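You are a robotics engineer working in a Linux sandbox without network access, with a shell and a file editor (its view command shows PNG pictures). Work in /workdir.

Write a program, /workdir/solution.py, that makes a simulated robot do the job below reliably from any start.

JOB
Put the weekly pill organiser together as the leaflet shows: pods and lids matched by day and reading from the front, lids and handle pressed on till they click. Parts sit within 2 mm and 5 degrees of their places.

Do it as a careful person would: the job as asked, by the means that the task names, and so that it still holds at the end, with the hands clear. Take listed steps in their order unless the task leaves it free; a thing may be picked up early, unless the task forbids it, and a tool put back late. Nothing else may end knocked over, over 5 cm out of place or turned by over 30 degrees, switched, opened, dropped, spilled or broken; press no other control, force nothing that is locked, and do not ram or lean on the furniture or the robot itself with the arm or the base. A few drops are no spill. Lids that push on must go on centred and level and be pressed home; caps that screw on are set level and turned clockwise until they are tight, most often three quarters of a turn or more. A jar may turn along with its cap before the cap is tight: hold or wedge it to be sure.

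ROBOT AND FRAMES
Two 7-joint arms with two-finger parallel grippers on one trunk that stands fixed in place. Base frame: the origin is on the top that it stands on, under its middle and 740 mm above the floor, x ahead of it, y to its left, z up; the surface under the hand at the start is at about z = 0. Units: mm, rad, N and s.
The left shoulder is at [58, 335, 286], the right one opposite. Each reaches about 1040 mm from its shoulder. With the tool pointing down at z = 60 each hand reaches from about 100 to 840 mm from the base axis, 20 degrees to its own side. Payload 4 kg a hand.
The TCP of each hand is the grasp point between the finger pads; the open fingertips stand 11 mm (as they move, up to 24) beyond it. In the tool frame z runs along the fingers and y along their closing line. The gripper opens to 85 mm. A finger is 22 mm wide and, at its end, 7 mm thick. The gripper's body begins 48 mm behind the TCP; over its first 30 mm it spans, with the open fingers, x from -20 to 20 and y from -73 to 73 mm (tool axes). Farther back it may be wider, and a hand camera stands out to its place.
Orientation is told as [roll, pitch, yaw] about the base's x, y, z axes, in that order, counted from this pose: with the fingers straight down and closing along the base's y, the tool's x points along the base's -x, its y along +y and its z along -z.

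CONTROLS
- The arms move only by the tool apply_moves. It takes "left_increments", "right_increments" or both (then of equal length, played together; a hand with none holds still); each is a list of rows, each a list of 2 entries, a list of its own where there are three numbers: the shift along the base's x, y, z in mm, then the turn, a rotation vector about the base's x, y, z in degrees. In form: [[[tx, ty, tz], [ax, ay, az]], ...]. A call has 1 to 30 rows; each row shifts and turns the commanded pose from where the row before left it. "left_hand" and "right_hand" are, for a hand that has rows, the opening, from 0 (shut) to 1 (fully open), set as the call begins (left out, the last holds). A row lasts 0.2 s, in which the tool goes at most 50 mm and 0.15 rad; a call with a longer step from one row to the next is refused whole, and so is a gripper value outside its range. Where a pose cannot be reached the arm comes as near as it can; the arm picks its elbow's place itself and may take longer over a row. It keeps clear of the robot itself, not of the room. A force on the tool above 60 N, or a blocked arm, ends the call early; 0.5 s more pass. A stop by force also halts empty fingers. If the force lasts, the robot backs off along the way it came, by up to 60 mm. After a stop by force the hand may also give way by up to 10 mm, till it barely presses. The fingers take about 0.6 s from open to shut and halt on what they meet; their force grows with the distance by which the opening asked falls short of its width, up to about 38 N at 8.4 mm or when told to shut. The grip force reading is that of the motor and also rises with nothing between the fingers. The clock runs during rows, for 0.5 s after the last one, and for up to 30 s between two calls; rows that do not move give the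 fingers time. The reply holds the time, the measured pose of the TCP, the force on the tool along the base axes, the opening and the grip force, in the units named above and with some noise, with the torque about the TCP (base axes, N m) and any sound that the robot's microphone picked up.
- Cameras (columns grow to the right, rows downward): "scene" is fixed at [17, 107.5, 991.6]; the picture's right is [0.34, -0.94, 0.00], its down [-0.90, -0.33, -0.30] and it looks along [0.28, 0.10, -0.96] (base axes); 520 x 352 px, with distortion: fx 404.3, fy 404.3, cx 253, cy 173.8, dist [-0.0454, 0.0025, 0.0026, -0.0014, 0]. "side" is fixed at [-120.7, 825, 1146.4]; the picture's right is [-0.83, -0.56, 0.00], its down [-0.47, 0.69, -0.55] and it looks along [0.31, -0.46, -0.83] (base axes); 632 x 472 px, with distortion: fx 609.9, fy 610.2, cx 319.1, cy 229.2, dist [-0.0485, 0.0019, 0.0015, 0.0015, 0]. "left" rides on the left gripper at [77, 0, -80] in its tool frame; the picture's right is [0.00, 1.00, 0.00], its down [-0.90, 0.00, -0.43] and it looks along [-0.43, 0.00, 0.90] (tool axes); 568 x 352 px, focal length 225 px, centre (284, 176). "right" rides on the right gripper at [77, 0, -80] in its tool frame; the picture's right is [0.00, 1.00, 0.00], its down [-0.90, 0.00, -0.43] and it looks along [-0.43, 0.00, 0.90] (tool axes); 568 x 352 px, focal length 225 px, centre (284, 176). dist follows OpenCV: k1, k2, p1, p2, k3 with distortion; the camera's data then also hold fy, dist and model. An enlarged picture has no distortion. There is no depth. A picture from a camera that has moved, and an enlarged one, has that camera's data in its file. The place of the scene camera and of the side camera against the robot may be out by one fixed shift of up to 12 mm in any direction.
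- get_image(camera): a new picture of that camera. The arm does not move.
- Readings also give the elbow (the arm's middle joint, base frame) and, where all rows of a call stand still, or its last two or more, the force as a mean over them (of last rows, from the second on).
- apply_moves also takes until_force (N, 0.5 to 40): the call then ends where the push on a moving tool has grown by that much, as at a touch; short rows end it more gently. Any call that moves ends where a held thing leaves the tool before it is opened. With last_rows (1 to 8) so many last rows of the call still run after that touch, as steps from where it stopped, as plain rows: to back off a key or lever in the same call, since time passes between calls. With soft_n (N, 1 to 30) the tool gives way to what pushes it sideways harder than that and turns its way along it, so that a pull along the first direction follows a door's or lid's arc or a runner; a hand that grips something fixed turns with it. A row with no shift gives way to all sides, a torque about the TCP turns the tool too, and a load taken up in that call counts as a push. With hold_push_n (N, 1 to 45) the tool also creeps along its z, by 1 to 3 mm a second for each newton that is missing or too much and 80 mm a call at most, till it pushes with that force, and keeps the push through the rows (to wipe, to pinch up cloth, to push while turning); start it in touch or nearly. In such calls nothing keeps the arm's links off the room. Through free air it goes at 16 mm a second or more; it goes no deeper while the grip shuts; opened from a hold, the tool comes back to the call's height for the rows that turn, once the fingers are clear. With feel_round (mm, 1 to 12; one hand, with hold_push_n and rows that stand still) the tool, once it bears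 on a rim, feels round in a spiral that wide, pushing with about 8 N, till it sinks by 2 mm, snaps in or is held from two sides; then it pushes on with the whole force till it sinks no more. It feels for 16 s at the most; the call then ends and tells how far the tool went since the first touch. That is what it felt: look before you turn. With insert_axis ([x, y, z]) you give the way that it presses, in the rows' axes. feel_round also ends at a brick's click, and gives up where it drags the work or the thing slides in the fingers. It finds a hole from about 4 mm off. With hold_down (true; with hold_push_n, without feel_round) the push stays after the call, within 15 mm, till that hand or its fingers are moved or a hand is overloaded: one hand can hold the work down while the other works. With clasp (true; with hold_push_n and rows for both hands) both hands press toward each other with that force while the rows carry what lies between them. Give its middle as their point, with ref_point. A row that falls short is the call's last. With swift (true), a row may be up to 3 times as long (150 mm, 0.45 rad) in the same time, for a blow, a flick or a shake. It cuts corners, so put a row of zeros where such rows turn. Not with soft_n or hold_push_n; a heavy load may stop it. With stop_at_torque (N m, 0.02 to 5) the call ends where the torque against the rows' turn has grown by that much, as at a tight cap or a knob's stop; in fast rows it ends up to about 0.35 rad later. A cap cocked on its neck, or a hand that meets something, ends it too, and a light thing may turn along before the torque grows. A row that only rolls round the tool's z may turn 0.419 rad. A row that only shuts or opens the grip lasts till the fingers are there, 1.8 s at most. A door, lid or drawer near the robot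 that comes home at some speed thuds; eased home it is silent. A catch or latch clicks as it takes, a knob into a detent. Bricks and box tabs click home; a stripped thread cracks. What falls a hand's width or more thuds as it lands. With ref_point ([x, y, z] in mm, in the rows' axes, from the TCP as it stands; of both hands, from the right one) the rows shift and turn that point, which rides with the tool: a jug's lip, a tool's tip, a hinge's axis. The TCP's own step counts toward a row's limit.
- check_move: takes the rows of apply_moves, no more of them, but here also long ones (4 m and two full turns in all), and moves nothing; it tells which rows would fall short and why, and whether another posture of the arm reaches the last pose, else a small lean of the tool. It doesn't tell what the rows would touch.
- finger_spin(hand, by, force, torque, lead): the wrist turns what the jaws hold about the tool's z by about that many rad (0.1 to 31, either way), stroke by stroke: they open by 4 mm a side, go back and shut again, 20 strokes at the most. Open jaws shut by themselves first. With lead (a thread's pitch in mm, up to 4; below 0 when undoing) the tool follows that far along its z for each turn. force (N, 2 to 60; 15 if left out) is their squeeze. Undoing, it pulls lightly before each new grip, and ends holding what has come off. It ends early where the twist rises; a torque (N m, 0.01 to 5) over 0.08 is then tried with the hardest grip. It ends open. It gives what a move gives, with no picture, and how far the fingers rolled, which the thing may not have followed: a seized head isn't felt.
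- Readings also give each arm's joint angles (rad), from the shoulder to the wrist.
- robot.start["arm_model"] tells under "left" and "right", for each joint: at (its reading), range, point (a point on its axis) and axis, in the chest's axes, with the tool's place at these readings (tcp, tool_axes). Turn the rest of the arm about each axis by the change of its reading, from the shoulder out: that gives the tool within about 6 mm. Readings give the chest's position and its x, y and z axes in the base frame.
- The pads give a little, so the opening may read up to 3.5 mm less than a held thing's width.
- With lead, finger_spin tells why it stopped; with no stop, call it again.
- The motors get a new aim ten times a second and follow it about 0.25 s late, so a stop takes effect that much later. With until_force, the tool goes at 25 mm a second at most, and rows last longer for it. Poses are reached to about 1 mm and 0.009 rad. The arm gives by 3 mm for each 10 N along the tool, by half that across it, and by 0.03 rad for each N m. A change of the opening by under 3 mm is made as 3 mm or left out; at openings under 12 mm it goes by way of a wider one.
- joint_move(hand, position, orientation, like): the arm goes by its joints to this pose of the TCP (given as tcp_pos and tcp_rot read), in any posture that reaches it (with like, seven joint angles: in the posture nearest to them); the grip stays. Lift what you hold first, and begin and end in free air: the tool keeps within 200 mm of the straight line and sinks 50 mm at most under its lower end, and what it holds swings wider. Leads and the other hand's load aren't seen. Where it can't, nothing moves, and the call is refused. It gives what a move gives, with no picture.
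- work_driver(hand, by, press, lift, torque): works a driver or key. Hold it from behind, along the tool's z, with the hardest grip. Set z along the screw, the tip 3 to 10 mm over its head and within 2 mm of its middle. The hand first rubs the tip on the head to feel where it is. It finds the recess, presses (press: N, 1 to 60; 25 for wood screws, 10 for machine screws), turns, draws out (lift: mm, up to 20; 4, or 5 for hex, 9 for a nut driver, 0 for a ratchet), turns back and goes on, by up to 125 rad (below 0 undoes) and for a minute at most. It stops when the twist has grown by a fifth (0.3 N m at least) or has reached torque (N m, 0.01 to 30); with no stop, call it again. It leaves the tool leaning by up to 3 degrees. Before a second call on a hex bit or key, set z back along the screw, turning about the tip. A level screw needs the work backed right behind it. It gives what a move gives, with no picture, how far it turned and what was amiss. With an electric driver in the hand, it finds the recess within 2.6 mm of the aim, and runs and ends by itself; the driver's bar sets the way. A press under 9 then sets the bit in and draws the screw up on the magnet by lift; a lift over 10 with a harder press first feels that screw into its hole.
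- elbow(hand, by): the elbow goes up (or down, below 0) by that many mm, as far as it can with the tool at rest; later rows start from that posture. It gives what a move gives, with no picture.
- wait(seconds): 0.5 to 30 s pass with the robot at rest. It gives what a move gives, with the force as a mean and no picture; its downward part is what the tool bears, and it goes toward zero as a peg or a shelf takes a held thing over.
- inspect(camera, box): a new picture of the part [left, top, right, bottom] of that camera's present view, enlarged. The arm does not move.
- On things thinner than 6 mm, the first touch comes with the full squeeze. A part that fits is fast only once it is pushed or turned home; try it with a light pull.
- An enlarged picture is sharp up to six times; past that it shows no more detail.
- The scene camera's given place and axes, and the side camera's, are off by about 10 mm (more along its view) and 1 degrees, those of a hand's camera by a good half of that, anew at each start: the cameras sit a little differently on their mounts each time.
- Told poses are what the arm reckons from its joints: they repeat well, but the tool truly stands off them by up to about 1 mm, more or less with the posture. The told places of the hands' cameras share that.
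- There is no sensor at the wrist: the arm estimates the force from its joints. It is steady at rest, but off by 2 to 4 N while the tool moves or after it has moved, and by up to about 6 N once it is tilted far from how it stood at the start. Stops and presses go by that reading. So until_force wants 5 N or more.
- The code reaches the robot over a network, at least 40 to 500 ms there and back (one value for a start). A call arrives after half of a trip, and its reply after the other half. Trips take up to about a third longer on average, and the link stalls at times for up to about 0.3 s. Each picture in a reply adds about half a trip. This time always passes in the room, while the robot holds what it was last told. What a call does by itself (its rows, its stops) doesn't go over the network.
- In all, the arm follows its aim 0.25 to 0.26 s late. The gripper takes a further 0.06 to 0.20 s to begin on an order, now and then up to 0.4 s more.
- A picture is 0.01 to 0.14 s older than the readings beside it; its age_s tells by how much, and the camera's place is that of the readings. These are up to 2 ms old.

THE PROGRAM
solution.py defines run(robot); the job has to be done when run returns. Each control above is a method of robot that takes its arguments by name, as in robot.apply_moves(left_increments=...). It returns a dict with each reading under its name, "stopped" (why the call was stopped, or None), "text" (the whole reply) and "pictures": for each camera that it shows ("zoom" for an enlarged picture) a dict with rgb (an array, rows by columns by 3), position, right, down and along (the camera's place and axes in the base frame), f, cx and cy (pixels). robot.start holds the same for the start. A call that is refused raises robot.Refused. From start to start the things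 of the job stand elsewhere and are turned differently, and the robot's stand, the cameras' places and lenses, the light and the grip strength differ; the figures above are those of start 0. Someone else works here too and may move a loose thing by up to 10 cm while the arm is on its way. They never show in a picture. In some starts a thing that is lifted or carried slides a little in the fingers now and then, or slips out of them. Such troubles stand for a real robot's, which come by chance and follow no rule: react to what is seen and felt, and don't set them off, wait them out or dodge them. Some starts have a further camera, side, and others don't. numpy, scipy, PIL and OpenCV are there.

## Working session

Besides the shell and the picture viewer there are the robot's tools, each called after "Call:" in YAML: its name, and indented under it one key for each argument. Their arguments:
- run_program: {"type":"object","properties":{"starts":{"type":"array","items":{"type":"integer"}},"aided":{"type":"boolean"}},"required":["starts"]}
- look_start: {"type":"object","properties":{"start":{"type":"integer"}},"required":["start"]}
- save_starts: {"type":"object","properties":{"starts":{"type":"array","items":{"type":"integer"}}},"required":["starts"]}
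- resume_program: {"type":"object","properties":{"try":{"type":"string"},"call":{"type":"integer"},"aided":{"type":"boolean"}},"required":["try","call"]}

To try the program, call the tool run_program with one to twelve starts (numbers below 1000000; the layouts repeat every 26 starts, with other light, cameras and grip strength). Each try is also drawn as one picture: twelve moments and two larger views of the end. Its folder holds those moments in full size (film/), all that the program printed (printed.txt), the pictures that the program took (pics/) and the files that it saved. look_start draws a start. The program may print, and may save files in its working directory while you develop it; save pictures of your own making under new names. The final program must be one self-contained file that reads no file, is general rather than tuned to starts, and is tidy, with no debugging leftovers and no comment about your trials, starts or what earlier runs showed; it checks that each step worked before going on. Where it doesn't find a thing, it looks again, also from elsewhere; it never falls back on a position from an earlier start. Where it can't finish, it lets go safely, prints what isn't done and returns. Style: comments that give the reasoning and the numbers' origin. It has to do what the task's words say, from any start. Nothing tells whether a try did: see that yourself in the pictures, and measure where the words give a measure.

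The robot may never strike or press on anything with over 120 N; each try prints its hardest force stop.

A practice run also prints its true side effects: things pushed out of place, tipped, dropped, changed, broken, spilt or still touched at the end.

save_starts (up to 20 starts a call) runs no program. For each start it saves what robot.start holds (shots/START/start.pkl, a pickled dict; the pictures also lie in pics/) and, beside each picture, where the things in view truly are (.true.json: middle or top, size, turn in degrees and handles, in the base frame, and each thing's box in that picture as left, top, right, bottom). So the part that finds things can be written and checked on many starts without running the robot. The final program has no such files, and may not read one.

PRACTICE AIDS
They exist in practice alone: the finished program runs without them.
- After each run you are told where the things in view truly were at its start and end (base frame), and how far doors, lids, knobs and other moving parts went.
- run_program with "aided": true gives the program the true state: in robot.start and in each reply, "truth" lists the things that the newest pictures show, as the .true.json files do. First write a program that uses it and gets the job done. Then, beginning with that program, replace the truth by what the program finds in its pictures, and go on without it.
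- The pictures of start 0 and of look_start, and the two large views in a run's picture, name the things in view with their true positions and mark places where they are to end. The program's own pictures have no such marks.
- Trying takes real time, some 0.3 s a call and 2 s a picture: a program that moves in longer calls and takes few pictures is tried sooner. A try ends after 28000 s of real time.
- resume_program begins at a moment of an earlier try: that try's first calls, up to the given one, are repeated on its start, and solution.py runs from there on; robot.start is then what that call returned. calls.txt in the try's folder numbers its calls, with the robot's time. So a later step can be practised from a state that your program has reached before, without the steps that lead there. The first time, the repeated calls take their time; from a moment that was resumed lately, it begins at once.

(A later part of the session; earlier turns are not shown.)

```bash
cd /workdir/dev/src; cat 10_base.py 20_parts.py
```

```text
"""Puts the weekly pill organiser together: pods, then lids, then the handle.

The hand cameras survey the table and are calibrated on the caddy. Each part is
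found by its colour and shape, its front is read from its print, and its pose is
fitted to its edges. Just before it goes in, the part and its place are measured
in one picture, so that what is left of the camera's and the arm's errors
cancels. Depth, the click and a last picture tell whether it is home.

Units are mm, rad and N. A pose is a 4 x 4 matrix in the base frame.
"""
import itertools
import re
from collections import namedtuple
from contextlib import suppress
from functools import cached_property, lru_cache

import cv2
import numpy as np
from scipy import ndimage
from scipy.spatial.transform import Rotation

DEG = np.pi / 180
X, Y, Z = np.eye(3)


class Trouble(Exception):
    """A step did not work; the message says what was seen or felt."""


# ------------------------------------------------------------------ geometry

def unit(v):
    return v / np.maximum(np.linalg.norm(v, axis=-1, keepdims=True), 1e-9)


def wrap(angle):
    return (angle + np.pi) % (2 * np.pi) - np.pi


def turn(rotvec):
    return cv2.Rodrigues(np.array(rotvec, float))[0]


def rotvec_of(matrix):
    return Rotation.from_matrix(matrix[:3, :3]).as_rotvec()


def frame(position=(0, 0, 0), rotation=np.eye(3)):
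    pose = np.eye(4)
    pose[:3, :3], pose[:3, 3] = rotation, position
    return pose


def flat(x, y, z=0.0, yaw=0.0):
    return frame((x, y, z), turn(yaw * Z))


def inverse(pose):
    return frame(-pose[:3, :3].T @ pose[:3, 3], pose[:3, :3].T)


def apply(pose, points):
    return np.asarray(points) @ pose[:3, :3].T + pose[:3, 3]


def shifted(pose, by):
    return frame(pose[:3, 3] + by, pose[:3, :3])


def yaw_of(pose):
    return np.arctan2(pose[1, 0], pose[0, 0])


def gap(a, b):
    """The distance and the angle between two poses."""
    return np.linalg.norm(a[:3, 3] - b[:3, 3]), np.linalg.norm(rotvec_of(inverse(a) @ b))


def grid(*axes):
    """All combinations of the axes' values, with the coordinates last."""
    return np.stack(np.meshgrid(*axes, indexing="ij"), -1).astype(float)


def box(x, y, z):
    """A box as its low and high corner; a single number is a half width."""
    return np.array([(-s, s) if np.isscalar(s) else sorted(s) for s in (x, y, z)], float).T


def corners(block):
    return grid(*block.T).reshape(-1, 3)


def box_distance(block, points):
    """Distance of points from a box, negative inside it."""
    out = np.maximum(block[0] - points, points - block[1])
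    return np.linalg.norm(np.maximum(out, 0), axis=-1) + np.minimum(out.max(-1), 0)


def first_hit(pose, blocks, eye, points, grow=0.0):
    """Where the rays from the eye meet the boxes: 1 at the point, inf if never."""
    back = inverse(pose)
    start = apply(back, eye)
    rays = apply(back, points) - start
    rays[rays == 0] = 1e-9
    nearest = np.full(len(rays), np.inf)
    for low, high in blocks:
        a, b = (low - grow - start) / rays, (high + grow - start) / rays
        enter, leave = np.minimum(a, b).max(1), np.maximum(a, b).min(1)
        nearest = np.where((enter < leave) & (leave > 0), np.minimum(nearest, enter), nearest)
    return nearest

# -------------------------------------------------------------------- shapes

DAYS = ("MON", "TUE", "WED", "THU", "FRI", "SAT", "SUN")
# The leaflet's day colours, red to pink: hue, and the least saturation left under glare.
HUES = np.array([0, 25, 53, 125, 215, 264, 339]) * DEG
HUE_SPREAD = np.array([11, 13, 15, 22, 20, 24, 11]) * DEG
PALEST = np.array([0.14, 0.18, 0.13, 0.12, 0.12, 0.08, 0.055])
HANDLE_GREY = -0.019 - 0.017j  # a little bluer than the caddy's white

# The parts as boxes, from the middle of the underside. Their front faces -y.
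SHAPES = {
    "caddy": [box(148, 36, (0, 17))],
    "pod": [box(16, 25, (0, 28))],
    "lid": [box(16, 25, (5, 13)), box(13, 22, (0, 5))],
    "handle": [box(142, 10, (56, 64)), box((134, 142), 10, (0, 56)),
               box((-142, -134), 10, (0, 56))],
}
EDGE_RADIUS = 1.0
BAY_PITCH, BAY_Y = 36, 6
SEAT_HEIGHT = {"pod": 5, "lid": 28, "handle": 5}  # of the underside, in the caddy
LABELS = [box(15.9, (-33.2, -21.55), (17, 17)) + X * BAY_PITCH * (day - 3) for day in range(7)]
POD_MOUTH = box(13.7, 22.7, (27.5, 27.5))

# The robot's own fixed parts: the arms' columns; the camera stand's foot, post, plate and pole.
TRUNK = [box((14, 106), (284, 376), (0, 340)), box((14, 106), (-376, -284), (0, 340)),
         box(47, 47, (0, 35)), box(25, 25, (35, 85)), box(80, 25, (85, 115)),
         box((-110, 20), 25, (115, 400))]


def tip_reach(opening):
    """How far the fingertips stand beyond the TCP: they swing forward as they shut."""
    return np.interp(opening, [20, 50, 62, 85], [24, 21, 19, 13.5])


def finger_boxes(opening):
    """Each finger's pad, pad holder and link, in the tool's frame."""
    half, tip = opening / 2, tip_reach(opening)
    return [box(width, (side * half, side * (half + thick)), (tip - back, tip - front))
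            for side in (1, -1)
            for width, thick, back, front in ((11, 7.5, 7, 0), (11, 14, 36, 7), (18, 27, 70, 36))]


# Behind the fingers: the linkage, the gripper's body with the wrist, and the camera.
HAND = [box(20, 73, (-100, -48)), box(44, 46, (-300, -72)), box((55, 102), 24, (-120, -72))]


@lru_cache
def edges_of(kind):
    """Points along a shape's edges, each with the normals of the two faces that meet there."""
    rows = []
    for block in SHAPES[kind]:
        middle, half = block.mean(0), np.ptp(block, axis=0) / 2
        for along, a, b in ((X, Y, Z), (Y, X, Z), (Z, X, Y)):
            reach = half @ along - 2.5
            steps = np.linspace(-reach, reach, min(int(reach / (3 if along[2] else 1.3)), 48))
            rows += [(middle + half * (first + second) + s * along, first, second)
                     for first in (a, -a) for second in (b, -b) for s in steps]
    return np.array(rows).transpose(1, 0, 2)


@lru_cache
def marks_of(kind):
    """Points round the darker patches on a shape's top, with the direction into the patch."""
    rows = []
    for patch in {"caddy": LABELS, "pod": [POD_MOUTH]}.get(kind, []):
        middle, half = patch.mean(0), np.ptp(patch, axis=0) / 2
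        for along, out in ((X, Y), (X, -Y), (Y, X), (Y, -X)):
            rows += [(middle + half * (out + s * along), -out) for s in np.linspace(-0.7, 0.7, 7)]
    return np.reshape(rows, (-1, 2, 3)).transpose(1, 0, 2)


class Part:
    """A part of the organiser. Its pose rides with its carrier: a hand, the caddy or none."""

    def __init__(self, kind, day=None):
        self.kind, self.day = kind, day
        self.name = kind if day is None else f"{DAYS[day]} {kind}"
        self.boxes = SHAPES[kind]
        self.middle = Z * self.boxes[0][1, 2] / 2
        self.seat = flat(0 if day is None else BAY_PITCH * (day - 3), BAY_Y,
                         SEAT_HEIGHT.get(kind, 0))
        self.carrier = None
        self.local = None
        self.in_doubt = False
        self.was_read = False

    @property
    def pose(self):
        return self.carrier.pose @ self.local if self.carrier else self.local

    @pose.setter
    def pose(self, pose):
        self.local = inverse(self.carrier.pose) @ pose if self.carrier else pose

    @property
    def centre(self):
        return apply(self.pose, self.middle)

    def hand_to(self, carrier):
        pose = self.pose
        self.carrier = carrier
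        self.pose = pose

    def distance(self, points):
        local = apply(inverse(self.pose), points)
        return np.min([box_distance(block, local) for block in self.boxes], 0)

    def outline(self, eye):
        """The sharp edges seen from the eye, in the part's frame.

        Gives points, tangents, outward normals and whether the edge is a ridge: a step
        from the lit top to a darker face of the part itself.
        """
        pose = self.pose
        eye, up = apply(inverse(pose), eye), pose[2, :3]
        points, first, second = edges_of(self.kind)
        rays, corner, tangents = eye - points, first + second, np.cross(first, second)
        faces = ((rays * first).sum(1) > 0).astype(int) + ((rays * second).sum(1) > 0)
        ridge = (faces == 2) & (corner @ up > 0.7) & (self.kind != "lid")
        outward = unit(np.cross(tangents, rays))
        side = corner - (corner @ up)[:, None] * up
        outward = np.where(ridge[:, None], unit(side + 0.3 * up),
                           outward * np.sign((outward * corner).sum(1))[:, None])
        points = points + EDGE_RADIUS * (outward - corner)
        outward[ridge] = side[ridge]
        # A wall fades into its own shadow where it stands on something.
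        heights = apply(pose, points)[:, 2]
        shown = ((faces == 1) | ridge) & (heights > 3)
        if self.kind == "handle":  # its sides are too dark to have a colour
            shown &= corner @ up > 0.7
        shown &= first_hit(np.eye(4), self.boxes, eye, points + 0.6 * corner) > 1
        rows = [points[shown], tangents[shown], outward[shown], ridge[shown]]
        if up[2] > 0.7:
            points, inward = marks_of(self.kind)
            marks = points, np.cross(inward, Z), inward, np.ones(len(points), bool)
            rows = [np.concatenate(pair) for pair in zip(rows, marks)]
        return rows


def surroundings(part, margin):
    """The corners of a box that holds the part with a margin."""
    return apply(part.pose, corners(np.array([np.min(part.boxes, (0, 1)) - margin,
                                              np.max(part.boxes, (0, 1)) + margin])))


def grounded(part):
    """The part's pose, lowered or raised to rest on the table."""
    return shifted(part.pose, -Z * surroundings(part, 0)[:, 2].min())
```

```bash
cd /workdir/dev/src; cat 30_vision.py
```

```text
# ------------------------------------------------------------------ pictures

def chroma_of(rgb):
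    """Colour without brightness, as a complex number: angle is hue, size is saturation."""
    r, g, b = np.moveaxis(rgb, -1, 0)
    return (r - (g + b) / 2 + 0.866j * (g - b)) / (r + g + b + 12)  # 12 quiets the dark's grain


def dayness(chroma, day):
    """How clearly a colour is the day's: above 1 it is, below 0 its hue is another."""
    turned = chroma * np.exp(-1j * HUES[day])
    return np.minimum(turned.real / PALEST[day],
                      2 - np.abs(np.angle(turned)) / HUE_SPREAD[day])


def likeness(part, chroma):
    """How much a colour is the part's, from 0 to 1."""
    if part.kind == "handle":
        return np.clip(1.25 - np.abs(chroma - HANDLE_GREY) / 0.04, 0, 1)
    return np.clip(dayness(chroma, part.day) - 0.2, 0, 1)


def sample(image, pixels, smooth=True):
    """The image's values at (column, row) positions."""
    rows, columns = pixels[..., 1], pixels[..., 0]
    if image.ndim == 3:
        return np.stack([sample(image[..., c], pixels) for c in range(3)], -1)
    if smooth:
        return ndimage.map_coordinates(image, [rows, columns], order=1, mode="nearest")
    return image[np.clip(rows + 0.5, 0, image.shape[0] - 1).astype(int),
                 np.clip(columns + 0.5, 0, image.shape[1] - 1).astype(int)]


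class Camera:
    """What is learnt about one camera."""

    def __init__(self):
        self.error = np.eye(4)  # its true pose in its told frame
        self.white = 0j  # its colour cast
        self.table = None  # the colour in which it shows the table


class View:
    """A picture, with the hand that carries the camera if there is one."""

    def __init__(self, picture, camera, arm=None):
        self.picture, self.camera = picture, camera
        axes = np.c_[picture["right"], picture["down"], picture["along"]]
        self.told = frame(picture["position"], Rotation.from_matrix(axes).as_matrix())
        self.focal = picture["f"]
        self.centre = np.array([picture["cx"], picture["cy"]]) - 0.5  # as a pixel's index
        self.size = np.array(picture["rgb"].shape[1::-1])
        self.fingers = (arm.pose, finger_boxes(arm.opening) + HAND[:1]) if arm else None

    @property
    def pose(self):
        return self.told @ self.camera.error

    @property
    def eye(self):
        return self.pose[:3, 3]

    @cached_property
    def rgb(self):
        return np.asarray(self.picture["rgb"], np.float32)

    @cached_property
    def tinted(self):
        return chroma_of(cv2.GaussianBlur(self.rgb, (0, 0), 0.7)).astype(np.complex64)

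    @property
    def chroma(self):
        return self.tinted - self.camera.white

    def moved(self, tool, opening):
        """This camera's view, without a picture, with the hand at another pose."""
        view = View(self.picture, self.camera)
        view.told = tool @ inverse(self.fingers[0]) @ self.told
        view.fingers = tool, finger_boxes(opening) + HAND[:1]
        return view

    def project(self, points):
        local = apply(inverse(self.pose), points)
        return self.centre + self.focal * local[..., :2] / np.maximum(local[..., 2:], 1e-3)

    def on_plane(self, pixels, height):
        """Where the pixels' rays meet a level plane."""
        slopes = (np.asarray(pixels) - self.centre) / self.focal
        rays = slopes @ self.pose[:3, :2].T + self.pose[:3, 2]
        return self.eye + rays * (height - self.eye[2]) / np.minimum(rays[..., 2:], -1e-3)

    def frames(self, pixels, border=3):
        return ((pixels >= border) & (pixels <= self.size - 1 - border)).all(-1)

    def sees(self, points, things=()):
        """Which points are in the picture and not behind the robot or the things."""
        seen = self.frames(self.project(points))
        blinds = [(np.eye(4), TRUNK)] + [(t.pose, t.boxes) for t in things]
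        for pose, blocks in blinds + ([self.fingers] if self.fingers else []):
            seen &= first_hit(pose, blocks, self.eye, points, 1.0) > 1
        return seen

    def blobs(self, day, gain=1):
        """The pixels of each patch of a day's colour; gain admits paler ones."""
        mask = (dayness(gain * self.chroma, day) > 1).astype(np.uint8)
        count, labels, stats, _ = cv2.connectedComponentsWithStats(mask)
        return [np.argwhere(labels[y:y + h, x:x + w] == i)[:, ::-1] + (x, y)
                for i, (x, y, w, h, area) in enumerate(stats) if i and area >= 12]

    def table_mask(self):
        """The pixels that show bare table."""
        rgb = cv2.GaussianBlur(self.rgb, (0, 0), 1.3)
        chroma = chroma_of(rgb)
        if self.camera.table is None:  # the commonest colour just ahead of the robot
            floor = grid(np.arange(0, 450, 12), np.arange(-600, 600, 24), [0]).reshape(-1, 3)
            colours = sample(chroma, self.project(floor[self.sees(floor)]), False)
            if len(colours) < 100:
                return np.zeros(chroma.shape, bool)
            alike = np.abs(colours[:, None] - colours) < 0.012
            self.camera.table = colours[alike[alike.sum(1).argmax()]].mean()
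        # Shade and glare change its saturation more than its hue.
        off = (chroma - self.camera.table) * np.exp(-1j * np.angle(self.camera.table))
        mask = (np.hypot((off.real - 0.006) / 0.03, off.imag / 0.019) < 1) & (rgb.max(-1) > 30)
        labels, _ = ndimage.label(cv2.medianBlur(mask.astype(np.uint8), 5))
        return (np.bincount(labels.ravel()) > 1500)[labels] & (labels > 0)


# ------------------------------------------------------------- fitting edges

class Edges:
    """Where a picture shows a part's outline, searched within `reach` mm of the model's."""

    def __init__(self, part, view, things, reach):
        self.part, self.view = part, view
        pose = part.pose
        points, tangents, outward, ridge = part.outline(view.eye)
        others = [t for t in things if t is not part]
        seen = view.sees(apply(pose, points), others)
        for twin in others:  # no edge shows against the same colour
            if part.day is not None and twin.day == part.day:
                seen &= ridge | np.isinf(first_hit(twin.pose, twin.boxes, view.eye,
                                                   apply(pose, points + 1.5 * outward)))
        self.points, self.ridge = points[seen], ridge[seen]
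        pixels, ahead, beyond = (view.project(apply(pose, (points + step)[seen]))
                                 for step in (0, tangents, outward))
        along = unit(ahead - pixels)
        across = along[:, ::-1] * (1, -1)
        scale = ((beyond - pixels) * across).sum(1)
        self.normals, self.scale = across * np.sign(scale)[:, None], np.abs(scale)
        # An enlarged picture keeps some of the lens's blur, so its profiles are spread wider.
        step = 0.5 * max(1.0, view.focal / 450) ** 0.5
        limit = np.maximum(reach * self.scale, 2.0)
        count = int(limit.max(initial=0) / step) + 6
        offsets = np.arange(-count, count + 1) * step
        lines = pixels[:, None] + offsets[:, None] * self.normals[:, None]
        spread = (along * np.clip(0.7 * self.scale, 1, 4)[:, None])[:, None]
        rgb = np.mean([sample(view.rgb, lines + k * spread) for k in (-1, 0, 1)], 0)
        strength, self.trust = self.profile(rgb)
        before, after = np.roll(strength, 1, 1), np.roll(strength, -1, 1)
        peaks = (strength > np.maximum(before, after)) & (np.abs(offsets) <= limit[:, None])
        exact = offsets + step * 0.5 * (after - before) / np.maximum(2 * strength - before - after, 1e-6)
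        best = np.argsort(-strength * peaks, 1)[:, :4]
        self.offsets, strength, self.trust = (np.take_along_axis(values * peaks, best, 1)
                                              for values in (exact, strength, self.trust))
        self.weights = (strength > 1) * self.trust * np.minimum(0.4 + strength / 10, 1)
        # Half a pixel of noise; a rounded edge shifts with the light by 0.2 to 0.3 mm.
        self.scatter = np.hypot(0.5, np.where(self.ridge, 0.3, 0.2) * self.scale)
        self.origins = pixels
        self.choose(np.zeros(len(pixels), int))

    def profile(self, rgb):
        """The edge strength along the profiles (above 1 counts), and how far to trust it."""
        def fall(values, width=1.2):
            return -ndimage.gaussian_filter1d(values, width, axis=1, order=1, mode="nearest")

        if self.part.kind == "caddy":  # white is the only colour with no weak channel
            white = rgb.min(-1)
            return fall(white) / (0.02 * white.max(1, keepdims=True) + 0.5), np.ones(white.shape)
        own = likeness(self.part, chroma_of(ndimage.gaussian_filter1d(rgb, 1.2, axis=1))
                       - self.view.camera.white)
        # Colour tells which edge it is; the sharper step in brightness tells where. Glossy
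        # walls mirror other colours, so a step alone counts too, by half.
        leaving = np.clip(fall(own, 3) * 12 - 0.4, 0, 1)
        border = np.linalg.norm(fall(rgb), axis=-1) * (0.4 + leaving)
        ridge = fall(rgb.max(-1)) * np.roll(own, 3, axis=1)
        inner = self.ridge[:, None]
        return np.where(inner, ridge, border), np.where(inner, 1, np.minimum(0.5 + leaving, 1))

    def choose(self, which):
        """Settles on one of each point's candidate edges."""
        index = np.arange(len(which)), which
        self.pixels = self.origins + self.offsets[index][:, None] * self.normals
        self.found = self.weights[index] > 0
        self.credit = self.trust[index][self.found]

    def shift_from(self, pixels):
        """How far the model's points now lie outward of these pixels."""
        return ((self.view.project(apply(self.part.pose, self.points)) - pixels) * self.normals).sum(1)

    def misses(self):
        return (self.shift_from(self.pixels) / self.scatter)[self.found]


def settle(edges, unknown, reach):
    """Chooses the candidate edges that one pose explains best, trying from many poses."""
    setter, sizes = unknown
    steps = np.diag(sizes)[np.flatnonzero(sizes)]
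    slopes = []
    for step in steps / 100:
        setter(frame(step[:3], turn(step[3:])))
        slopes.append(100 * np.concatenate([e.shift_from(e.origins) / e.scatter for e in edges]))
    setter(np.eye(4))
    slopes = np.array(slopes)
    offsets = np.concatenate([e.offsets / e.scatter[:, None] for e in edges])
    weights = np.concatenate([e.weights * min(1, 30 / (len(e.points) + 1)) for e in edges])
    per_mm = np.concatenate([e.scale / e.scatter for e in edges])
    # The starts are spread so that they move the outline by up to the reach.
    starts = np.random.default_rng(0).normal(size=(int(20 * reach), len(steps)))
    moved = np.abs(starts @ slopes / per_mm).max(1, initial=1e-6)
    starts *= (np.linspace(0, reach, len(starts)) / moved)[:, None]
    for slack in (4, 3, 2, 1.5, 1, 1):
        shifts = (starts @ slopes)[..., None]
        support = weights / (1 + ((offsets - shifts) / slack) ** 2 / 2) ** 2
        scores = support.max(-1).sum(1) - 0.2 * (starts ** 2).sum(1)
        normal = (slopes * support.sum(-1)[:, None]) @ slopes.T + np.eye(len(steps))
        starts = np.linalg.solve(normal, ((support * offsets).sum(-1) @ slopes.T)[..., None])[..., 0]
    choices = support[scores.argmax()].argmax(-1)
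    for e, which in zip(edges, np.split(choices, np.cumsum([len(e.points) for e in edges]))):
        e.choose(which)


def solve(edges, unknowns, slack=1.0):
    """Robust Gauss-Newton. An unknown is (setter, expected size of its six corrections)."""
    sizes = np.concatenate([size for _, size in unknowns]).astype(float)
    free = np.flatnonzero(sizes)
    # Neighbouring points share their errors: a picture counts as about 30 measurements.
    worth = np.concatenate([np.full(e.found.sum(), min(1, 30 / (e.found.sum() + 1)))
                            for e in edges])

    def misses(values):
        full = np.zeros(len(sizes))
        full[free] = values * sizes[free]
        for (setter, _), step in zip(unknowns, full.reshape(-1, 6)):
            setter(frame(step[:3], turn(step[3:])))
        return np.concatenate([e.misses() for e in edges])

    values, basis = np.zeros(len(free)), np.eye(len(free))
    now = np.concatenate([e.misses() for e in edges])
    for _ in range(2):
        start = misses(values)
        slopes = np.array([misses(values + 1e-3 * b) - start for b in basis]).T / 1e-3
        for _ in range(5):
            weighted = slopes.T * worth / (1 + (now / slack) ** 2)
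            step = -np.linalg.solve(weighted @ slopes + basis, weighted @ start + values)
            now = start + slopes @ step
        values = values + step
    misses(values)


LYING = (10, 10, 0, 0, 0, 0.2)  # how a part on the table may differ from its guess


def movable(part, sizes=LYING):
    """The part's pose as an unknown: corrections about its centre, in level axes."""
    pivot = flat(*part.centre, yaw_of(part.pose))
    rest = inverse(pivot) @ part.pose
    return lambda change: setattr(part, "pose", pivot @ change @ rest), sizes


def colour_matches(part, views, things):
    """Whether the part's colours show where its pose puts them."""
    if part.kind == "caddy":  # its edges alone would also fit a whole bay off
        spots = [(Part("lid", day), label.mean(0) + grid([-14.5, 14.5], [-3, 3], [0]))
                 for day, label in enumerate(LABELS)]
    else:
        low, high = part.boxes[0]
        spots = [(part, grid(*np.linspace(low + 2, high - 2, 4).T))]
    hits = []
    for view in views:
        chroma = view.chroma
        for owner, points in spots:
            points = apply(part.pose, points.reshape(-1, 3))
            points = points[view.sees(points, [t for t in things if t is not part])]
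            hits += list(likeness(owner, sample(chroma, view.project(points), False)) > 0.15)
    return sum(hits) > 0.4 * len(hits)


def fit(part, views, things, sizes=LYING, reach=4):
    """Fits the part's pose to its edges. Returns the share of its outline that agrees."""
    unknown = movable(part, sizes)
    for within in (reach, 1):
        edges = [Edges(part, view, things, within) for view in views]
        settle(edges, movable(part, sizes), within)
        solve(edges, [unknown])
    hits = sum(e.credit[np.abs(e.misses()) < 2.5].sum() for e in edges)
    # The 8 keeps a few points from passing for a part.
    return hits / (sum(len(e.points) for e in edges) + 8) * colour_matches(part, views, things)


# ------------------------------------------------------------------- finding

def find_caddy(view):
    """The caddy's likeliest pose by its row of coloured labels, or None."""
    spots = []
    for day in range(7):
        for blob in view.blobs(day) + view.blobs(day, 2.5):  # from afar they blur into the white
            patch = view.on_plane(blob, 17)
            if 14 < np.linalg.norm(np.ptp(patch, axis=0)) < 52:  # a label is 32 x 12
                spots.append((day, (patch.min(0) + patch.max(0)) / 2))
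    labels = np.array([label.mean(0) + grid([-12, 0, 12], [-2, 2], [0]).reshape(-1, 3)
                       for label in LABELS])
    along = np.linspace(-140, 140, 15)
    body, around = (grid(along, ys, [17]).reshape(-1, 3) for ys in ([-8, 20, 33], [-52, 52]))
    best, best_score = None, 3.5
    for (i, a), (j, b) in itertools.combinations(spots, 2):
        if j - i < 2 or abs(np.linalg.norm(b - a) / (BAY_PITCH * (j - i)) - 1) > 0.1:
            continue
        pose = flat(*(a + b)[:2] / 2, 17, np.arctan2(*(b - a)[1::-1]))
        pose = pose @ frame(-(LABELS[i] + LABELS[j]).mean(0) / 2)
        colours = sample(view.chroma, view.project(apply(pose, labels)), False)
        score = sum(np.mean(dayness(2 * colours[day], day) > 0.6) for day in range(7))
        inside, outside = (np.median(sample(view.rgb, view.project(apply(pose, p))).min(-1))
                           for p in (body, around))
        if score > best_score and inside > 1.3 * outside:  # unlike its likeness on the leaflet
            best, best_score = pose, score
    return best


def find_caddy_in(views, things):
    probe, places = Part("caddy"), []
    for view in views:
        probe.pose = find_caddy(view)
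        if probe.pose is not None:
            places.append((fit(probe, [view], things), probe.pose))
    return places


def calibrate(camera, views, caddy):
    """Finds the mounting error with which a camera's views agree on the caddy's pose.

    Returns how many of the views show the caddy.
    """
    edges, probe = [], Part("caddy")
    for view in views:
        probe.pose = guess = find_caddy(view) if view.camera is camera else None
        if guess is not None and fit(probe, [view], [], (10, 10, 8, 0.02, 0.02, 0.1), 5) > 0.72:
            edges.append(Edges(probe, view, [], 1))
            edges[-1].guess = guess
    if not edges:
        return 0
    # The told mount is good to some 25 mm; a caddy seen farther off has been moved since.
    probe.pose = edges[-1].guess
    edges = [e for e in edges if gap(e.guess, probe.pose)[0] < 45]
    camera.error = np.eye(4)
    mount = (lambda error: setattr(camera, "error", error)), (6, 6, 8, 0.01, 0.01, 0.01)
    unknowns = [mount, movable(probe, (50, 50, 0, 0, 0, 0.5))]
    solve(edges, unknowns, 20)
    solve([Edges(probe, e.view, [], 1.5) for e in edges], unknowns)
    caddy.pose = probe.pose
    ends = apply(caddy.pose, grid([-138, 138], [-26, -20, -14, 26], [17]).reshape(-1, 3))
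    tints = np.concatenate([sample(e.view.tinted, e.view.project(ends[e.view.sees(ends)]), False)
                            for e in edges])
    camera.white = complex(np.median(tints.real), np.median(tints.imag))
    return len(edges)


def find_handle(handle, views, things):
    """The handle's likeliest pose with its agreement: a grey bar at the height of its top."""
    step = 4
    plane = grid(np.arange(-100, 760, step), np.arange(-800, 800, step), [62])[:, :, 0]
    points = plane.reshape(-1, 3)
    grey, looks = np.zeros(len(points)), np.full(len(points), 0.3)
    for view in views:
        seen = view.sees(points)
        colours = sample(view.chroma, view.project(points), False)
        grey += seen * np.clip(1.3 - np.abs(colours - HANDLE_GREY) / 0.025, 0, 1)
        looks += seen
    grey = (grey / looks).reshape(plane.shape[:2])
    window = grid(*[np.arange(-41, 42) * step] * 2, [0])[:, :, 0]
    peaks = []
    for yaw in np.arange(0, 180, 2) * DEG:
        out = box_distance(box(142, 10, 99), apply(flat(0, 0, 0, -yaw), window))
        bar, flank = out < -1, (out > 6) & (out < 20)
        match = cv2.filter2D(grey, -1, bar / bar.sum() - flank / flank.sum())
        peaks.append((match.max(), flat(*points[match.argmax(), :2], 0, yaw)))
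    probe = Part(handle.kind)
    probe.pose = max(peaks, key=lambda peak: peak[0])[1]
    return [(fit(probe, views, things, reach=6), probe.pose)]


def guesses_from(blob, view, part, rests=(np.eye(4),)):
    """Poses in which the part's outline is that of a patch of colour, with their misfit in mm."""
    angles = np.arange(24) * 15 * DEG
    ways = np.array([np.cos(angles), np.sin(angles)])
    extent = (blob @ ways).max(0) + 0.3
    points = np.concatenate([corners(block) for block in part.boxes])
    guesses = []
    for rest in rests:
        spot = view.on_plane(ways @ extent / 12, apply(rest, part.middle)[2])
        scale = view.focal / apply(inverse(view.pose), spot)[2]
        poses = [flat(*spot[:2], 0, yaw) @ rest for yaw in np.arange(36) * 10 * DEG]
        off = (view.project([apply(pose, points) for pose in poses]) @ ways).max(1) - extent
        misfit = np.abs(off).mean(1) / scale
        guesses.append((misfit.min(), poses[misfit.argmin()]))
    return guesses


def find_coloured(part, views, things):
    """Places where a pod or lid of this colour may lie, as (agreement, pose), best first."""
    guesses = [(misfit, pose, view) for view in views for blob in view.blobs(part.day)
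               if len(blob) >= 60 for misfit, pose in guesses_from(blob, view, part)
               if misfit < 4.5]
    probe, found = Part(part.kind, part.day), []
    for _, pose, view in sorted(guesses, key=lambda guess: guess[0]):
        near = [score for score, other in found if gap(pose, other)[0] < 15]
        if len(near) < 2 and max(near, default=0) < 0.7:
            probe.pose = pose
            vacant = all(thing.distance(probe.centre) > 0 for thing in things)
            if vacant and fit(probe, [view], things, reach=5) > 0.5:
                showing = [v for v in views if v is view or v.sees(probe.centre[None])[0]]
                found.append((fit(probe, showing, things, reach=3), probe.pose))
            else:
                found.append((0.0, pose))
    return sorted(found, key=lambda place: -place[0])


def front_vote(part, view, things):
    """Reads the print: +1 if the part's front is where its pose says, -1 if it is
    at the other end, 0 if the picture doesn't tell."""
    def patch(xs, ys, zs):
        points = apply(part.pose, grid(xs, ys, zs).reshape(len(xs), -1, 3))
        others = [t for t in things if t is not part]
        clear = view.sees(points[::4, ::4].reshape(-1, 3), others).all()
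        return sample(view.rgb, view.project(points)) if clear else None

    if part.kind == "pod":  # the day stands on the upper half of the front wall alone
        toward = unit(apply(inverse(part.pose), view.eye))
        wall = patch(np.arange(-12, 12, 0.25), [25 * np.sign(toward[1])], np.arange(15, 23, 0.25))
        if wall is None or abs(toward[1]) < 0.3:
            return 0
        strokes = (cv2.GaussianBlur(wall, (0, 0), 4, sigmaY=2)
                   - cv2.GaussianBlur(wall, (0, 0), 4, sigmaY=8))
        contrast = np.abs(strokes).max(-1).mean() / wall.max(-1).mean()
        return int(np.sign(toward[1])) * (int(contrast < 0.03) - int(contrast > 0.07))
    top = patch(np.arange(-7, 7, 0.25), np.linspace(-21, 21, 170), [13])
    if top is None:
        return 0
    # The front half's bold English has about twice the ink of the back half's Chinese.
    ink = []
    for half in np.split(top, 2, axis=1):
        bare = np.linspace(half[:, :8].mean(1), half[:, -8:].mean(1), 85, axis=1)
        ink.append(np.abs(half - bare)[:, 14:70].max(-1).mean())
    return 0 if max(ink) < 10 else int(ink[0] > 1.2 * ink[1]) - int(ink[1] > 1.2 * ink[0])
```

```bash
cd /workdir/dev/src; cat 40_room.py 50_arm.py 60_bench.py
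```

```text
# ---------------------------------------------------------------- free space

def skin(blocks, spacing):
    """Points all over the faces of boxes."""
    points = []
    for block in blocks:
        counts = np.ceil(np.ptp(block, axis=0) / spacing).astype(int) + 1
        cloud = grid(*map(np.linspace, block[0], block[1], counts)).reshape(-1, 3)
        points.append(cloud[box_distance(block, cloud) > -0.01])
    return np.concatenate(points)


@lru_cache
def hand_points(opening):
    """Points on the hand in the tool's frame, and the gap that each is to keep."""
    boxes = finger_boxes(opening)
    fingers = np.r_[skin(boxes[0::3] + boxes[1::3], 7.5), skin(boxes[2::3], 14)]
    wrist = skin(HAND[1:2], 24)
    wrist[:, :2] = 46 * unit(wrist[:, :2])
    bulk = np.r_[skin(HAND[0::2], 19), wrist]
    return np.r_[fingers, bulk], np.r_[np.full(len(fingers), 1.5), np.full(len(bulk), 6)]


def trunk_distance(points):
    """Distance from the robot's fixed parts, of which the columns and the foot are round."""
    gaps = [box_distance(block, points) for block in TRUNK]
    for i, block in enumerate(TRUNK[:3]):
        radius = np.linalg.norm((points - block.mean(0))[..., :2], axis=-1)
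        gaps[i] = np.maximum(gaps[i], radius - np.ptp(block[:, 0]) / 2)
    return np.min(gaps, 0)


class Room:
    """Whatever else stands on the table, as a map of heights.

    A column of space counts as taken up to where the table has been seen through it.
    """

    CELL = 10

    def __init__(self):
        # The leaflet, the tallest thing on the table, ends below the top layer.
        self.cells = grid(np.arange(-250, 900, self.CELL), np.arange(-950, 950, self.CELL),
                          np.arange(5, 280, self.CELL)).astype(np.float32)
        self.taken = np.ones(self.cells.shape[:3], bool)
        self.fields = None

    def keep(self, which):
        self.taken[self.taken] = which
        self.taken = np.logical_and.accumulate(self.taken, 2)
        self.fields = None

    def carve(self, view, doubt=0):
        """Frees what a picture sees through; its aim may be off by `doubt` pixels."""
        mask = view.table_mask()
        if doubt:
            mask = ndimage.binary_erosion(mask, iterations=doubt)
        pixels = view.project(self.cells[self.taken])
        self.keep(~(view.frames(pixels) & sample(mask, pixels, False)))

    def explain(self, distance, rim=14):
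        """Frees the cells that a known thing accounts for, with its blurred or shaded rim."""
        self.keep(distance(self.cells[self.taken]) > rim)

    def distances(self):
        """Each cell's distance from what is taken, and from the table's edge."""
        def depth(inside):
            edt = ndimage.distance_transform_edt
            return (edt(inside) - edt(~inside) - 0.5) * self.CELL

        labels, _ = ndimage.label(self.taken, np.ones((3, 3, 3)))
        specks = (np.bincount(labels.ravel()) <= 5)[labels]
        table = np.zeros(labels.shape[:2], np.uint8)
        seen = np.argwhere(~self.taken[..., 0])[:, ::-1].astype(np.int32)
        cv2.fillConvexPoly(table, cv2.convexHull(seen), 1)
        return depth(~self.taken | specks), depth(table > 0)

    def distance(self, points):
        """Distance from what is taken; a wall may stand wherever the table ends."""
        self.fields = self.fields or self.distances()
        index = ((points - self.cells[0, 0, 0]) / self.CELL).T
        thing, wall = (ndimage.map_coordinates(field, index[:field.ndim], order=1, mode="nearest")
                       for field in self.fields)
        above = points[:, 2] - self.cells[0, 0, -1, 2]
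        return np.minimum(np.maximum(thing, above), wall - 15)



# ---------------------------------------------------------------------- arms

DOWN = np.diag([-1.0, 1.0, -1.0])  # the tool's axes at roll = pitch = yaw = 0
ROW_SHIFT, ROW_TURN, MAX_ROWS = 45, 0.14, 30  # just inside the limits of apply_moves
STILL = [[0.0, 0.0, 0.0], [0.0, 0.0, 0.0]]
# Shoulder to wrist: the elbow folds to 243 mm and stretches to 735 mm.
REACH = (255, 712)
MAX_TWIST = 160 * DEG  # the last joint ends at 175 degrees


def upright(x, y, z, yaw):
    """The tool pointing down."""
    return frame((x, y, z), turn(yaw * Z) @ DOWN)


def lean_and_yaw(pose):
    """Splits the tool's orientation into a yaw and the lean that follows it."""
    axis = np.cross(-Z, pose[:3, 2])
    lean = unit(axis) * np.arctan2(np.linalg.norm(axis), -pose[2, 2])
    return lean, yaw_of(turn(-lean) @ pose[:3, :3] @ DOWN)


def rows_along(poses, step=ROW_SHIFT, angle=ROW_TURN):
    """The rows that lead from the first pose through the others."""
    rows = []
    for a, b in zip(poses, poses[1:]):
        shift, spin = b[:3, 3] - a[:3, 3], rotvec_of(b[:3, :3] @ a[:3, :3].T)
        n = int(np.ceil(max(np.linalg.norm(shift) / step, np.linalg.norm(spin) / angle) - 1e-4))
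        rows += [[(shift / n).tolist(), (spin / n / DEG).tolist()] for _ in range(n)]
    return rows


class Arm:
    """One arm: its readings, its commanded pose and its reach."""

    def __init__(self, robot, readings, name):
        self.robot, self.readings, self.name = robot, readings, name
        model = robot.start["arm_model"][name]
        chest = frame(readings["chest position"], np.array(readings["chest axes"]).T)
        joints = apply(chest, model["point"])
        self.shoulder = np.r_[joints[0, :2], joints[1, 2]]
        self.side = np.sign(self.shoulder[1])
        self.upper = np.linalg.norm(joints[3] - joints[1])
        self.fore = np.linalg.norm(joints[5] - joints[3])
        self.hand = np.linalg.norm(apply(chest, model["tcp"]) - joints[5])
        self.last_axis = np.sign(np.dot(model["axis"][6], model["tool_axes"][2]))
        self.aim = self.pose  # rows add to the commanded pose, not to the measured one
        self.camera = Camera()
        self.first_view = View(robot.start["pictures"][name], self.camera, self)
        self.load = None  # the part in the fingers
        self.snaps = 0  # how many the microphone has picked up

    @property
    def pose(self):
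        angles = self.readings[self.name + "_tcp_rot"]
        return frame(self.readings[self.name + "_tcp_pos"],
                     Rotation.from_euler("xyz", angles).as_matrix() @ DOWN)

    @property
    def opening(self):
        return self.readings[self.name + "_width"]

    def wrist(self, pose):
        """The wrist's centre, counted from the shoulder."""
        return pose[:3, 3] - self.hand * pose[:3, 2] - self.shoulder

    def elbow(self, pose):
        """The elbow at its highest, counted from the shoulder."""
        wrist = self.wrist(pose)
        span = np.clip(np.linalg.norm(wrist), *REACH)
        ahead = unit(wrist)
        along = (self.upper ** 2 - self.fore ** 2 + span ** 2) / (2 * span)
        return along * ahead + np.sqrt(self.upper ** 2 - along ** 2) * unit(Z - ahead[2] * ahead)

    def twist(self, pose):
        """The last joint's angle with the elbow up; 0 with the camera outward."""
        forearm = pose[:3, :3].T @ (self.wrist(pose) - self.elbow(pose))
        return np.arctan2(forearm[1], forearm[0])

    def reaches(self, pose):
        return (REACH[0] <= np.linalg.norm(self.wrist(pose)) <= REACH[1]
                and abs(self.twist(pose)) <= MAX_TWIST)

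    def sweep(self, start, goal):
        """Poses from start to goal that stay in reach and never overwind the wrist."""
        (lean0, yaw0), (lean1, yaw1) = lean_and_yaw(start), lean_and_yaw(goal)
        bearing0, bearing1 = (np.arctan2(*self.wrist(p)[1::-1]) for p in (start, goal))
        # With the elbow swung aside the twist can pass half a turn; the joint tells which way.
        joint = -self.last_axis * self.readings[self.name + "_joint angles"][6]
        twist0 = joint + wrap(self.twist(start) - joint)
        rough = self.twist(goal) - twist0 + bearing1 - bearing0
        spin = rough + wrap(yaw1 - yaw0 - rough)
        shift = goal[:3, 3] - start[:3, 3]
        n = int(max(np.linalg.norm(shift) / ROW_SHIFT,
                    np.hypot(spin, np.linalg.norm(lean1 - lean0)) / ROW_TURN) * 1.15) + 1
        poses = []
        for s in np.arange(1, n) / n:
            lean = turn(lean0 + s * (lean1 - lean0))
            position = start[:3, 3] + s * shift
            wrist = self.wrist(frame(position, lean @ DOWN))
            radius = np.hypot(*wrist[:2])
            limits = np.sqrt(np.maximum(np.square(REACH) - wrist[2] ** 2, 120 ** 2))
            position[:2] += unit(wrist[:2]) * (np.clip(radius, *limits) - radius)
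            detour = np.arctan2(wrist[1], wrist[0]) - bearing0 - s * (bearing1 - bearing0)
            poses.append(frame(position, lean @ turn((yaw0 + s * spin + detour) * Z) @ DOWN))
        return poses + [goal]

    def allows(self, poses):
        """Asks the robot whether it can follow the poses, clear of itself."""
        if len(poses) > MAX_ROWS:
            poses = [poses[i] for i in np.linspace(0, len(poses) - 3, MAX_ROWS - 2, dtype=int)
                     ] + poses[-2:]
        rows = rows_along([self.aim] + poses, 1000, np.pi) or [STILL]
        try:
            reply = self.robot.check_move(**{self.name + "_increments": rows})
        except self.robot.Refused:
            return False
        return "would fall short" not in reply["text"]

    def play(self, rows, **options):
        """Runs rows, keeps track of the commanded pose and returns the last reply."""
        for first in range(0, len(rows), MAX_ROWS):
            batch = rows[first:first + MAX_ROWS]
            reply = self.robot.apply_moves(**{self.name + "_increments": batch}, **options)
            self.readings.update(reply)
            self.snaps += len(re.findall(r"heard:.*(?:snap|click)", reply["text"]))
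            for shift, spin in batch:
                self.aim = frame(self.aim[:3, 3] + shift,
                                 turn(np.array(spin) * DEG) @ self.aim[:3, :3])
            cut = reply["stopped"] or "out of reach" in reply["text"]
            if "on the row's line" in reply["text"]:
                way = unit(np.array(batch[0][0]))
                self.aim = shifted(self.aim, way * (way @ (self.pose - self.aim)[:3, 3]))
            elif cut or "hold_push_n" in options:
                self.aim = self.pose
            if cut:
                break
        return reply

    def follow(self, *legs, step=ROW_SHIFT):
        """Moves through free air along lists of poses; a rest after each keeps the corner."""
        rows, end = [], self.aim
        for leg in legs:
            moves, end = rows_along([end] + leg, step), leg[-1]
            rows += moves + [STILL] * bool(moves)
        reply = self.play(rows or [STILL])
        distance, angle = gap(self.pose, end)
        if distance > 1.2 or angle > 0.012:  # more than the arm's own scatter
            self.aim = self.pose
        if reply["stopped"] or distance > 6 or angle > 3 * DEG:
            raise Trouble(reply["stopped"] or f"the {self.name} hand fell {distance:.0f} mm short")

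    def rise(self, height):
        self.follow([shifted(self.aim, Z * height)], step=20)

    def lower(self, level, force=7):
        """Goes slowly down to a level or onto something; returns the height left over."""
        for _ in range(3):  # the estimated force can jump in free air, so a touch is tried twice
            before = self.pose[2, 3]
            goal = shifted(self.aim, Z * (level - self.aim[2, 3]))
            reply = self.play(rows_along([self.aim, goal], 3) or [STILL], until_force=force)
            left = self.pose[2, 3] - level
            if not reply["stopped"] or left < 3.5 or before - self.pose[2, 3] < 1.5:
                break
        return left

    def press(self, force, **options):
        """Pushes straight down; 1.6 s lets the force build up."""
        self.play([STILL] * 8, hold_push_n=force, insert_axis=[0, 0, -1], **options)

    def set_opening(self, width):
        self.play([STILL], **{self.name + "_hand": float(np.clip(width / 85, 0, 1))})

    def keep_elbow_up(self):
        """The elbow drifts aside over many moves, and the reach with it."""
        sag = self.shoulder[2] + self.elbow(self.pose)[2] - self.readings[self.name + "_elbow"][2]
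        if sag > 25:
            with suppress(self.robot.Refused):
                self.readings.update(self.robot.elbow(hand=self.name, by=float(sag)))
                self.aim = self.pose

    def view_from(self, pose):
        return self.first_view.moved(pose, self.opening)

    def look(self, at=None):
        """Takes a picture, enlarged round the points if some are given."""
        if at is None:
            return View(self.robot.get_image(camera=self.name)["pictures"][self.name],
                        self.camera, self)
        view = self.view_from(self.pose)
        pixels = view.project(at)
        size = view.size * np.clip(((np.ptp(pixels, axis=0) + 16) / view.size).max(), 1 / 5, 1)
        low = np.clip((pixels.min(0) + pixels.max(0) - size) / 2, 0, view.size - size)
        reply = self.robot.inspect(camera=self.name, box=np.r_[low, low + size].astype(int).tolist())
        return View(reply["pictures"]["zoom"], self.camera, self)


# ------------------------------------------------------------ getting about

HIGH = 330  # the height at which a hand clears everything on the table
TRAVEL_GAP = 8  # kept on top of the hand's own margins while it moves sideways


class Bench:
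    """What is known about the table, and moves that keep clear of it."""

    def __init__(self, robot):
        self.robot = robot
        readings = dict(robot.start)
        self.arms = [Arm(robot, readings, name) for name in ("left", "right")]
        self.active = None  # the arm for which the other has made way
        self.caddy = Part("caddy")
        self.parts = [Part(kind, day) for kind in ("pod", "lid") for day in range(7)]
        self.parts.append(Part("handle"))
        self.room = Room()

    def things(self, but=None):
        """The parts whose place is known."""
        return [p for p in [self.caddy] + self.parts if p.local is not None and p is not but]

    def free_around(self, points, but=None):
        """Each point's distance from the nearest obstacle."""
        gaps = np.minimum(self.room.distance(points), trunk_distance(points) - 5)
        low = points[:, 2] < 120
        for thing in self.things(but):
            extra = 3 if thing.kind == "handle" else 0  # the lightest touch tips it over
            gaps[low] = np.minimum(gaps[low], thing.distance(points[low]) - extra)
        return gaps

    def clearance(self, poses, opening, load=None, but=None):
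        """The least gap that the hand and its load have to spare at these poses."""
        points, margins = hand_points(round(opening))
        if load:
            carried = apply(load.local, skin(load.boxes, 9))
            points, margins = np.r_[points, carried], np.r_[margins, np.zeros(len(carried))]
        cloud = np.concatenate([apply(pose, points) for pose in poses])
        return (self.free_around(cloud, load or but) - np.tile(margins, len(poses))).min()

    def route(self, arm, goal, then=()):
        """The legs up, across and down to a goal from which the arm can go on, or None.

        The lowest way is taken, so that a part that slips doesn't fall far.
        """
        def spare(poses):
            return self.clearance(poses, arm.opening, arm.load)

        def climb(pose, height, slant):
            way = pose[:3, 2] / pose[2, 2] if slant else Z
            rise = height - pose[2, 3]
            top = Z * rise + (way - Z) * min(rise, 110)
            return [shifted(pose, s * top) for s in np.linspace(0, 1, int(rise / 20) + 2)]

        ends = arm.aim, goal
        floors = [min(0, spare([end])) - 1 for end in ends]
        need = min(TRAVEL_GAP, spare(climb(arm.aim, 2 * HIGH, False)[-1:]) - 1)
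        leaning = min(-end[2, 2] for end in ends) < np.cos(5 * DEG)
        height = max(end[2, 3] for end in ends)
        ceiling = max(height, HIGH) + 70
        while height <= ceiling:
            step = 15 if height < 150 else 30
            for slant in (False, True)[:1 + leaning]:
                up, down = (climb(end, height, slant) for end in ends)
                if not arm.reaches(down[-1]) or spare(up) < floors[0] or spare(down) < floors[1]:
                    continue
                across = arm.sweep(up[-1], down[-1])
                halves = [shifted(a, (b - a)[:3, 3] / 2) for a, b in zip(up[-1:] + across, across)]
                if spare(across + halves + up[-1:]) >= need:
                    if arm.allows([up[-1], *across, goal, *then]):
                        return up[-1:], across, [goal]
                    step = 70
            height += step
        return None

    def go_to_first(self, arm, poses):
        """Goes to the first of the poses that can be reached; tells whether there was one."""
        clear = (pose for pose in poses if arm.reaches(pose)
                 and self.clearance([pose], arm.opening, arm.load) >= TRAVEL_GAP)
        for pose in itertools.islice(clear, 30):
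            legs = self.route(arm, pose)
            if legs:
                arm.follow(*legs)
                arm.keep_elbow_up()
                return True
        return False

    def travel(self, arm, goal):
        legs = self.route(arm, goal)
        if not legs:
            raise Trouble(f"the {arm.name} hand has no clear way")
        arm.follow(*legs)

    def station(self, arm, x, y):
        """Takes a hand high above the table, as near to a spot as it can get."""
        spots = grid(np.arange(-100, 600, 50), np.arange(-800, 801, 50), [HIGH]).reshape(-1, 3)
        spots = spots[np.argsort(np.hypot(spots[:, 0] - x, spots[:, 1] - y))]
        inward = arm.shoulder - spots
        return self.go_to_first(arm, (upright(*spot, np.arctan2(way[1], way[0]))
                                      for spot, way in zip(spots, inward) if np.hypot(*way[:2]) > 230))

    def park(self, arm):
        self.station(arm, 100, arm.side * 700)

    def engage(self, arm):
        """Moves the other arm out of the way."""
        if self.active is not arm:
            self.arms.sort(key=lambda other: other is not arm)
            self.park(self.arms[1])
            self.active = arm

    def face(self, arm, points, height, wanted=lambda view: True, but=None):
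        """Takes the camera to a place that shows the points; tells whether there is one."""
        self.engage(arm)
        middle, here, options = points.mean(0), arm.aim, []
        for yaw, dx, dy, z in itertools.product(
                np.arange(12) * 30 * DEG, (50, -10, -80, -170), (0, 70, -70, 140, -140, 230, -230),
                (height, min(height + 90, HIGH))):
            pose = upright(*middle[:2], z, yaw) @ frame((-dx, -dy, 0))
            distance, angle = gap(here, pose)
            cost = (np.hypot(dx - 30, dy) + 1.5 * z + 0.3 * distance + 40 * angle
                    + 15 * abs(arm.twist(pose)))
            options.append((cost, pose))
        views = (arm.view_from(pose) for _, pose in sorted(options, key=lambda option: option[0])
                 if arm.reaches(pose))
        return self.go_to_first(arm, (
            view.fingers[0] for view in views
            if wanted(view) and view.frames(view.project(points), 15).all()
            and view.sees(points, self.things(but)).all()))
```

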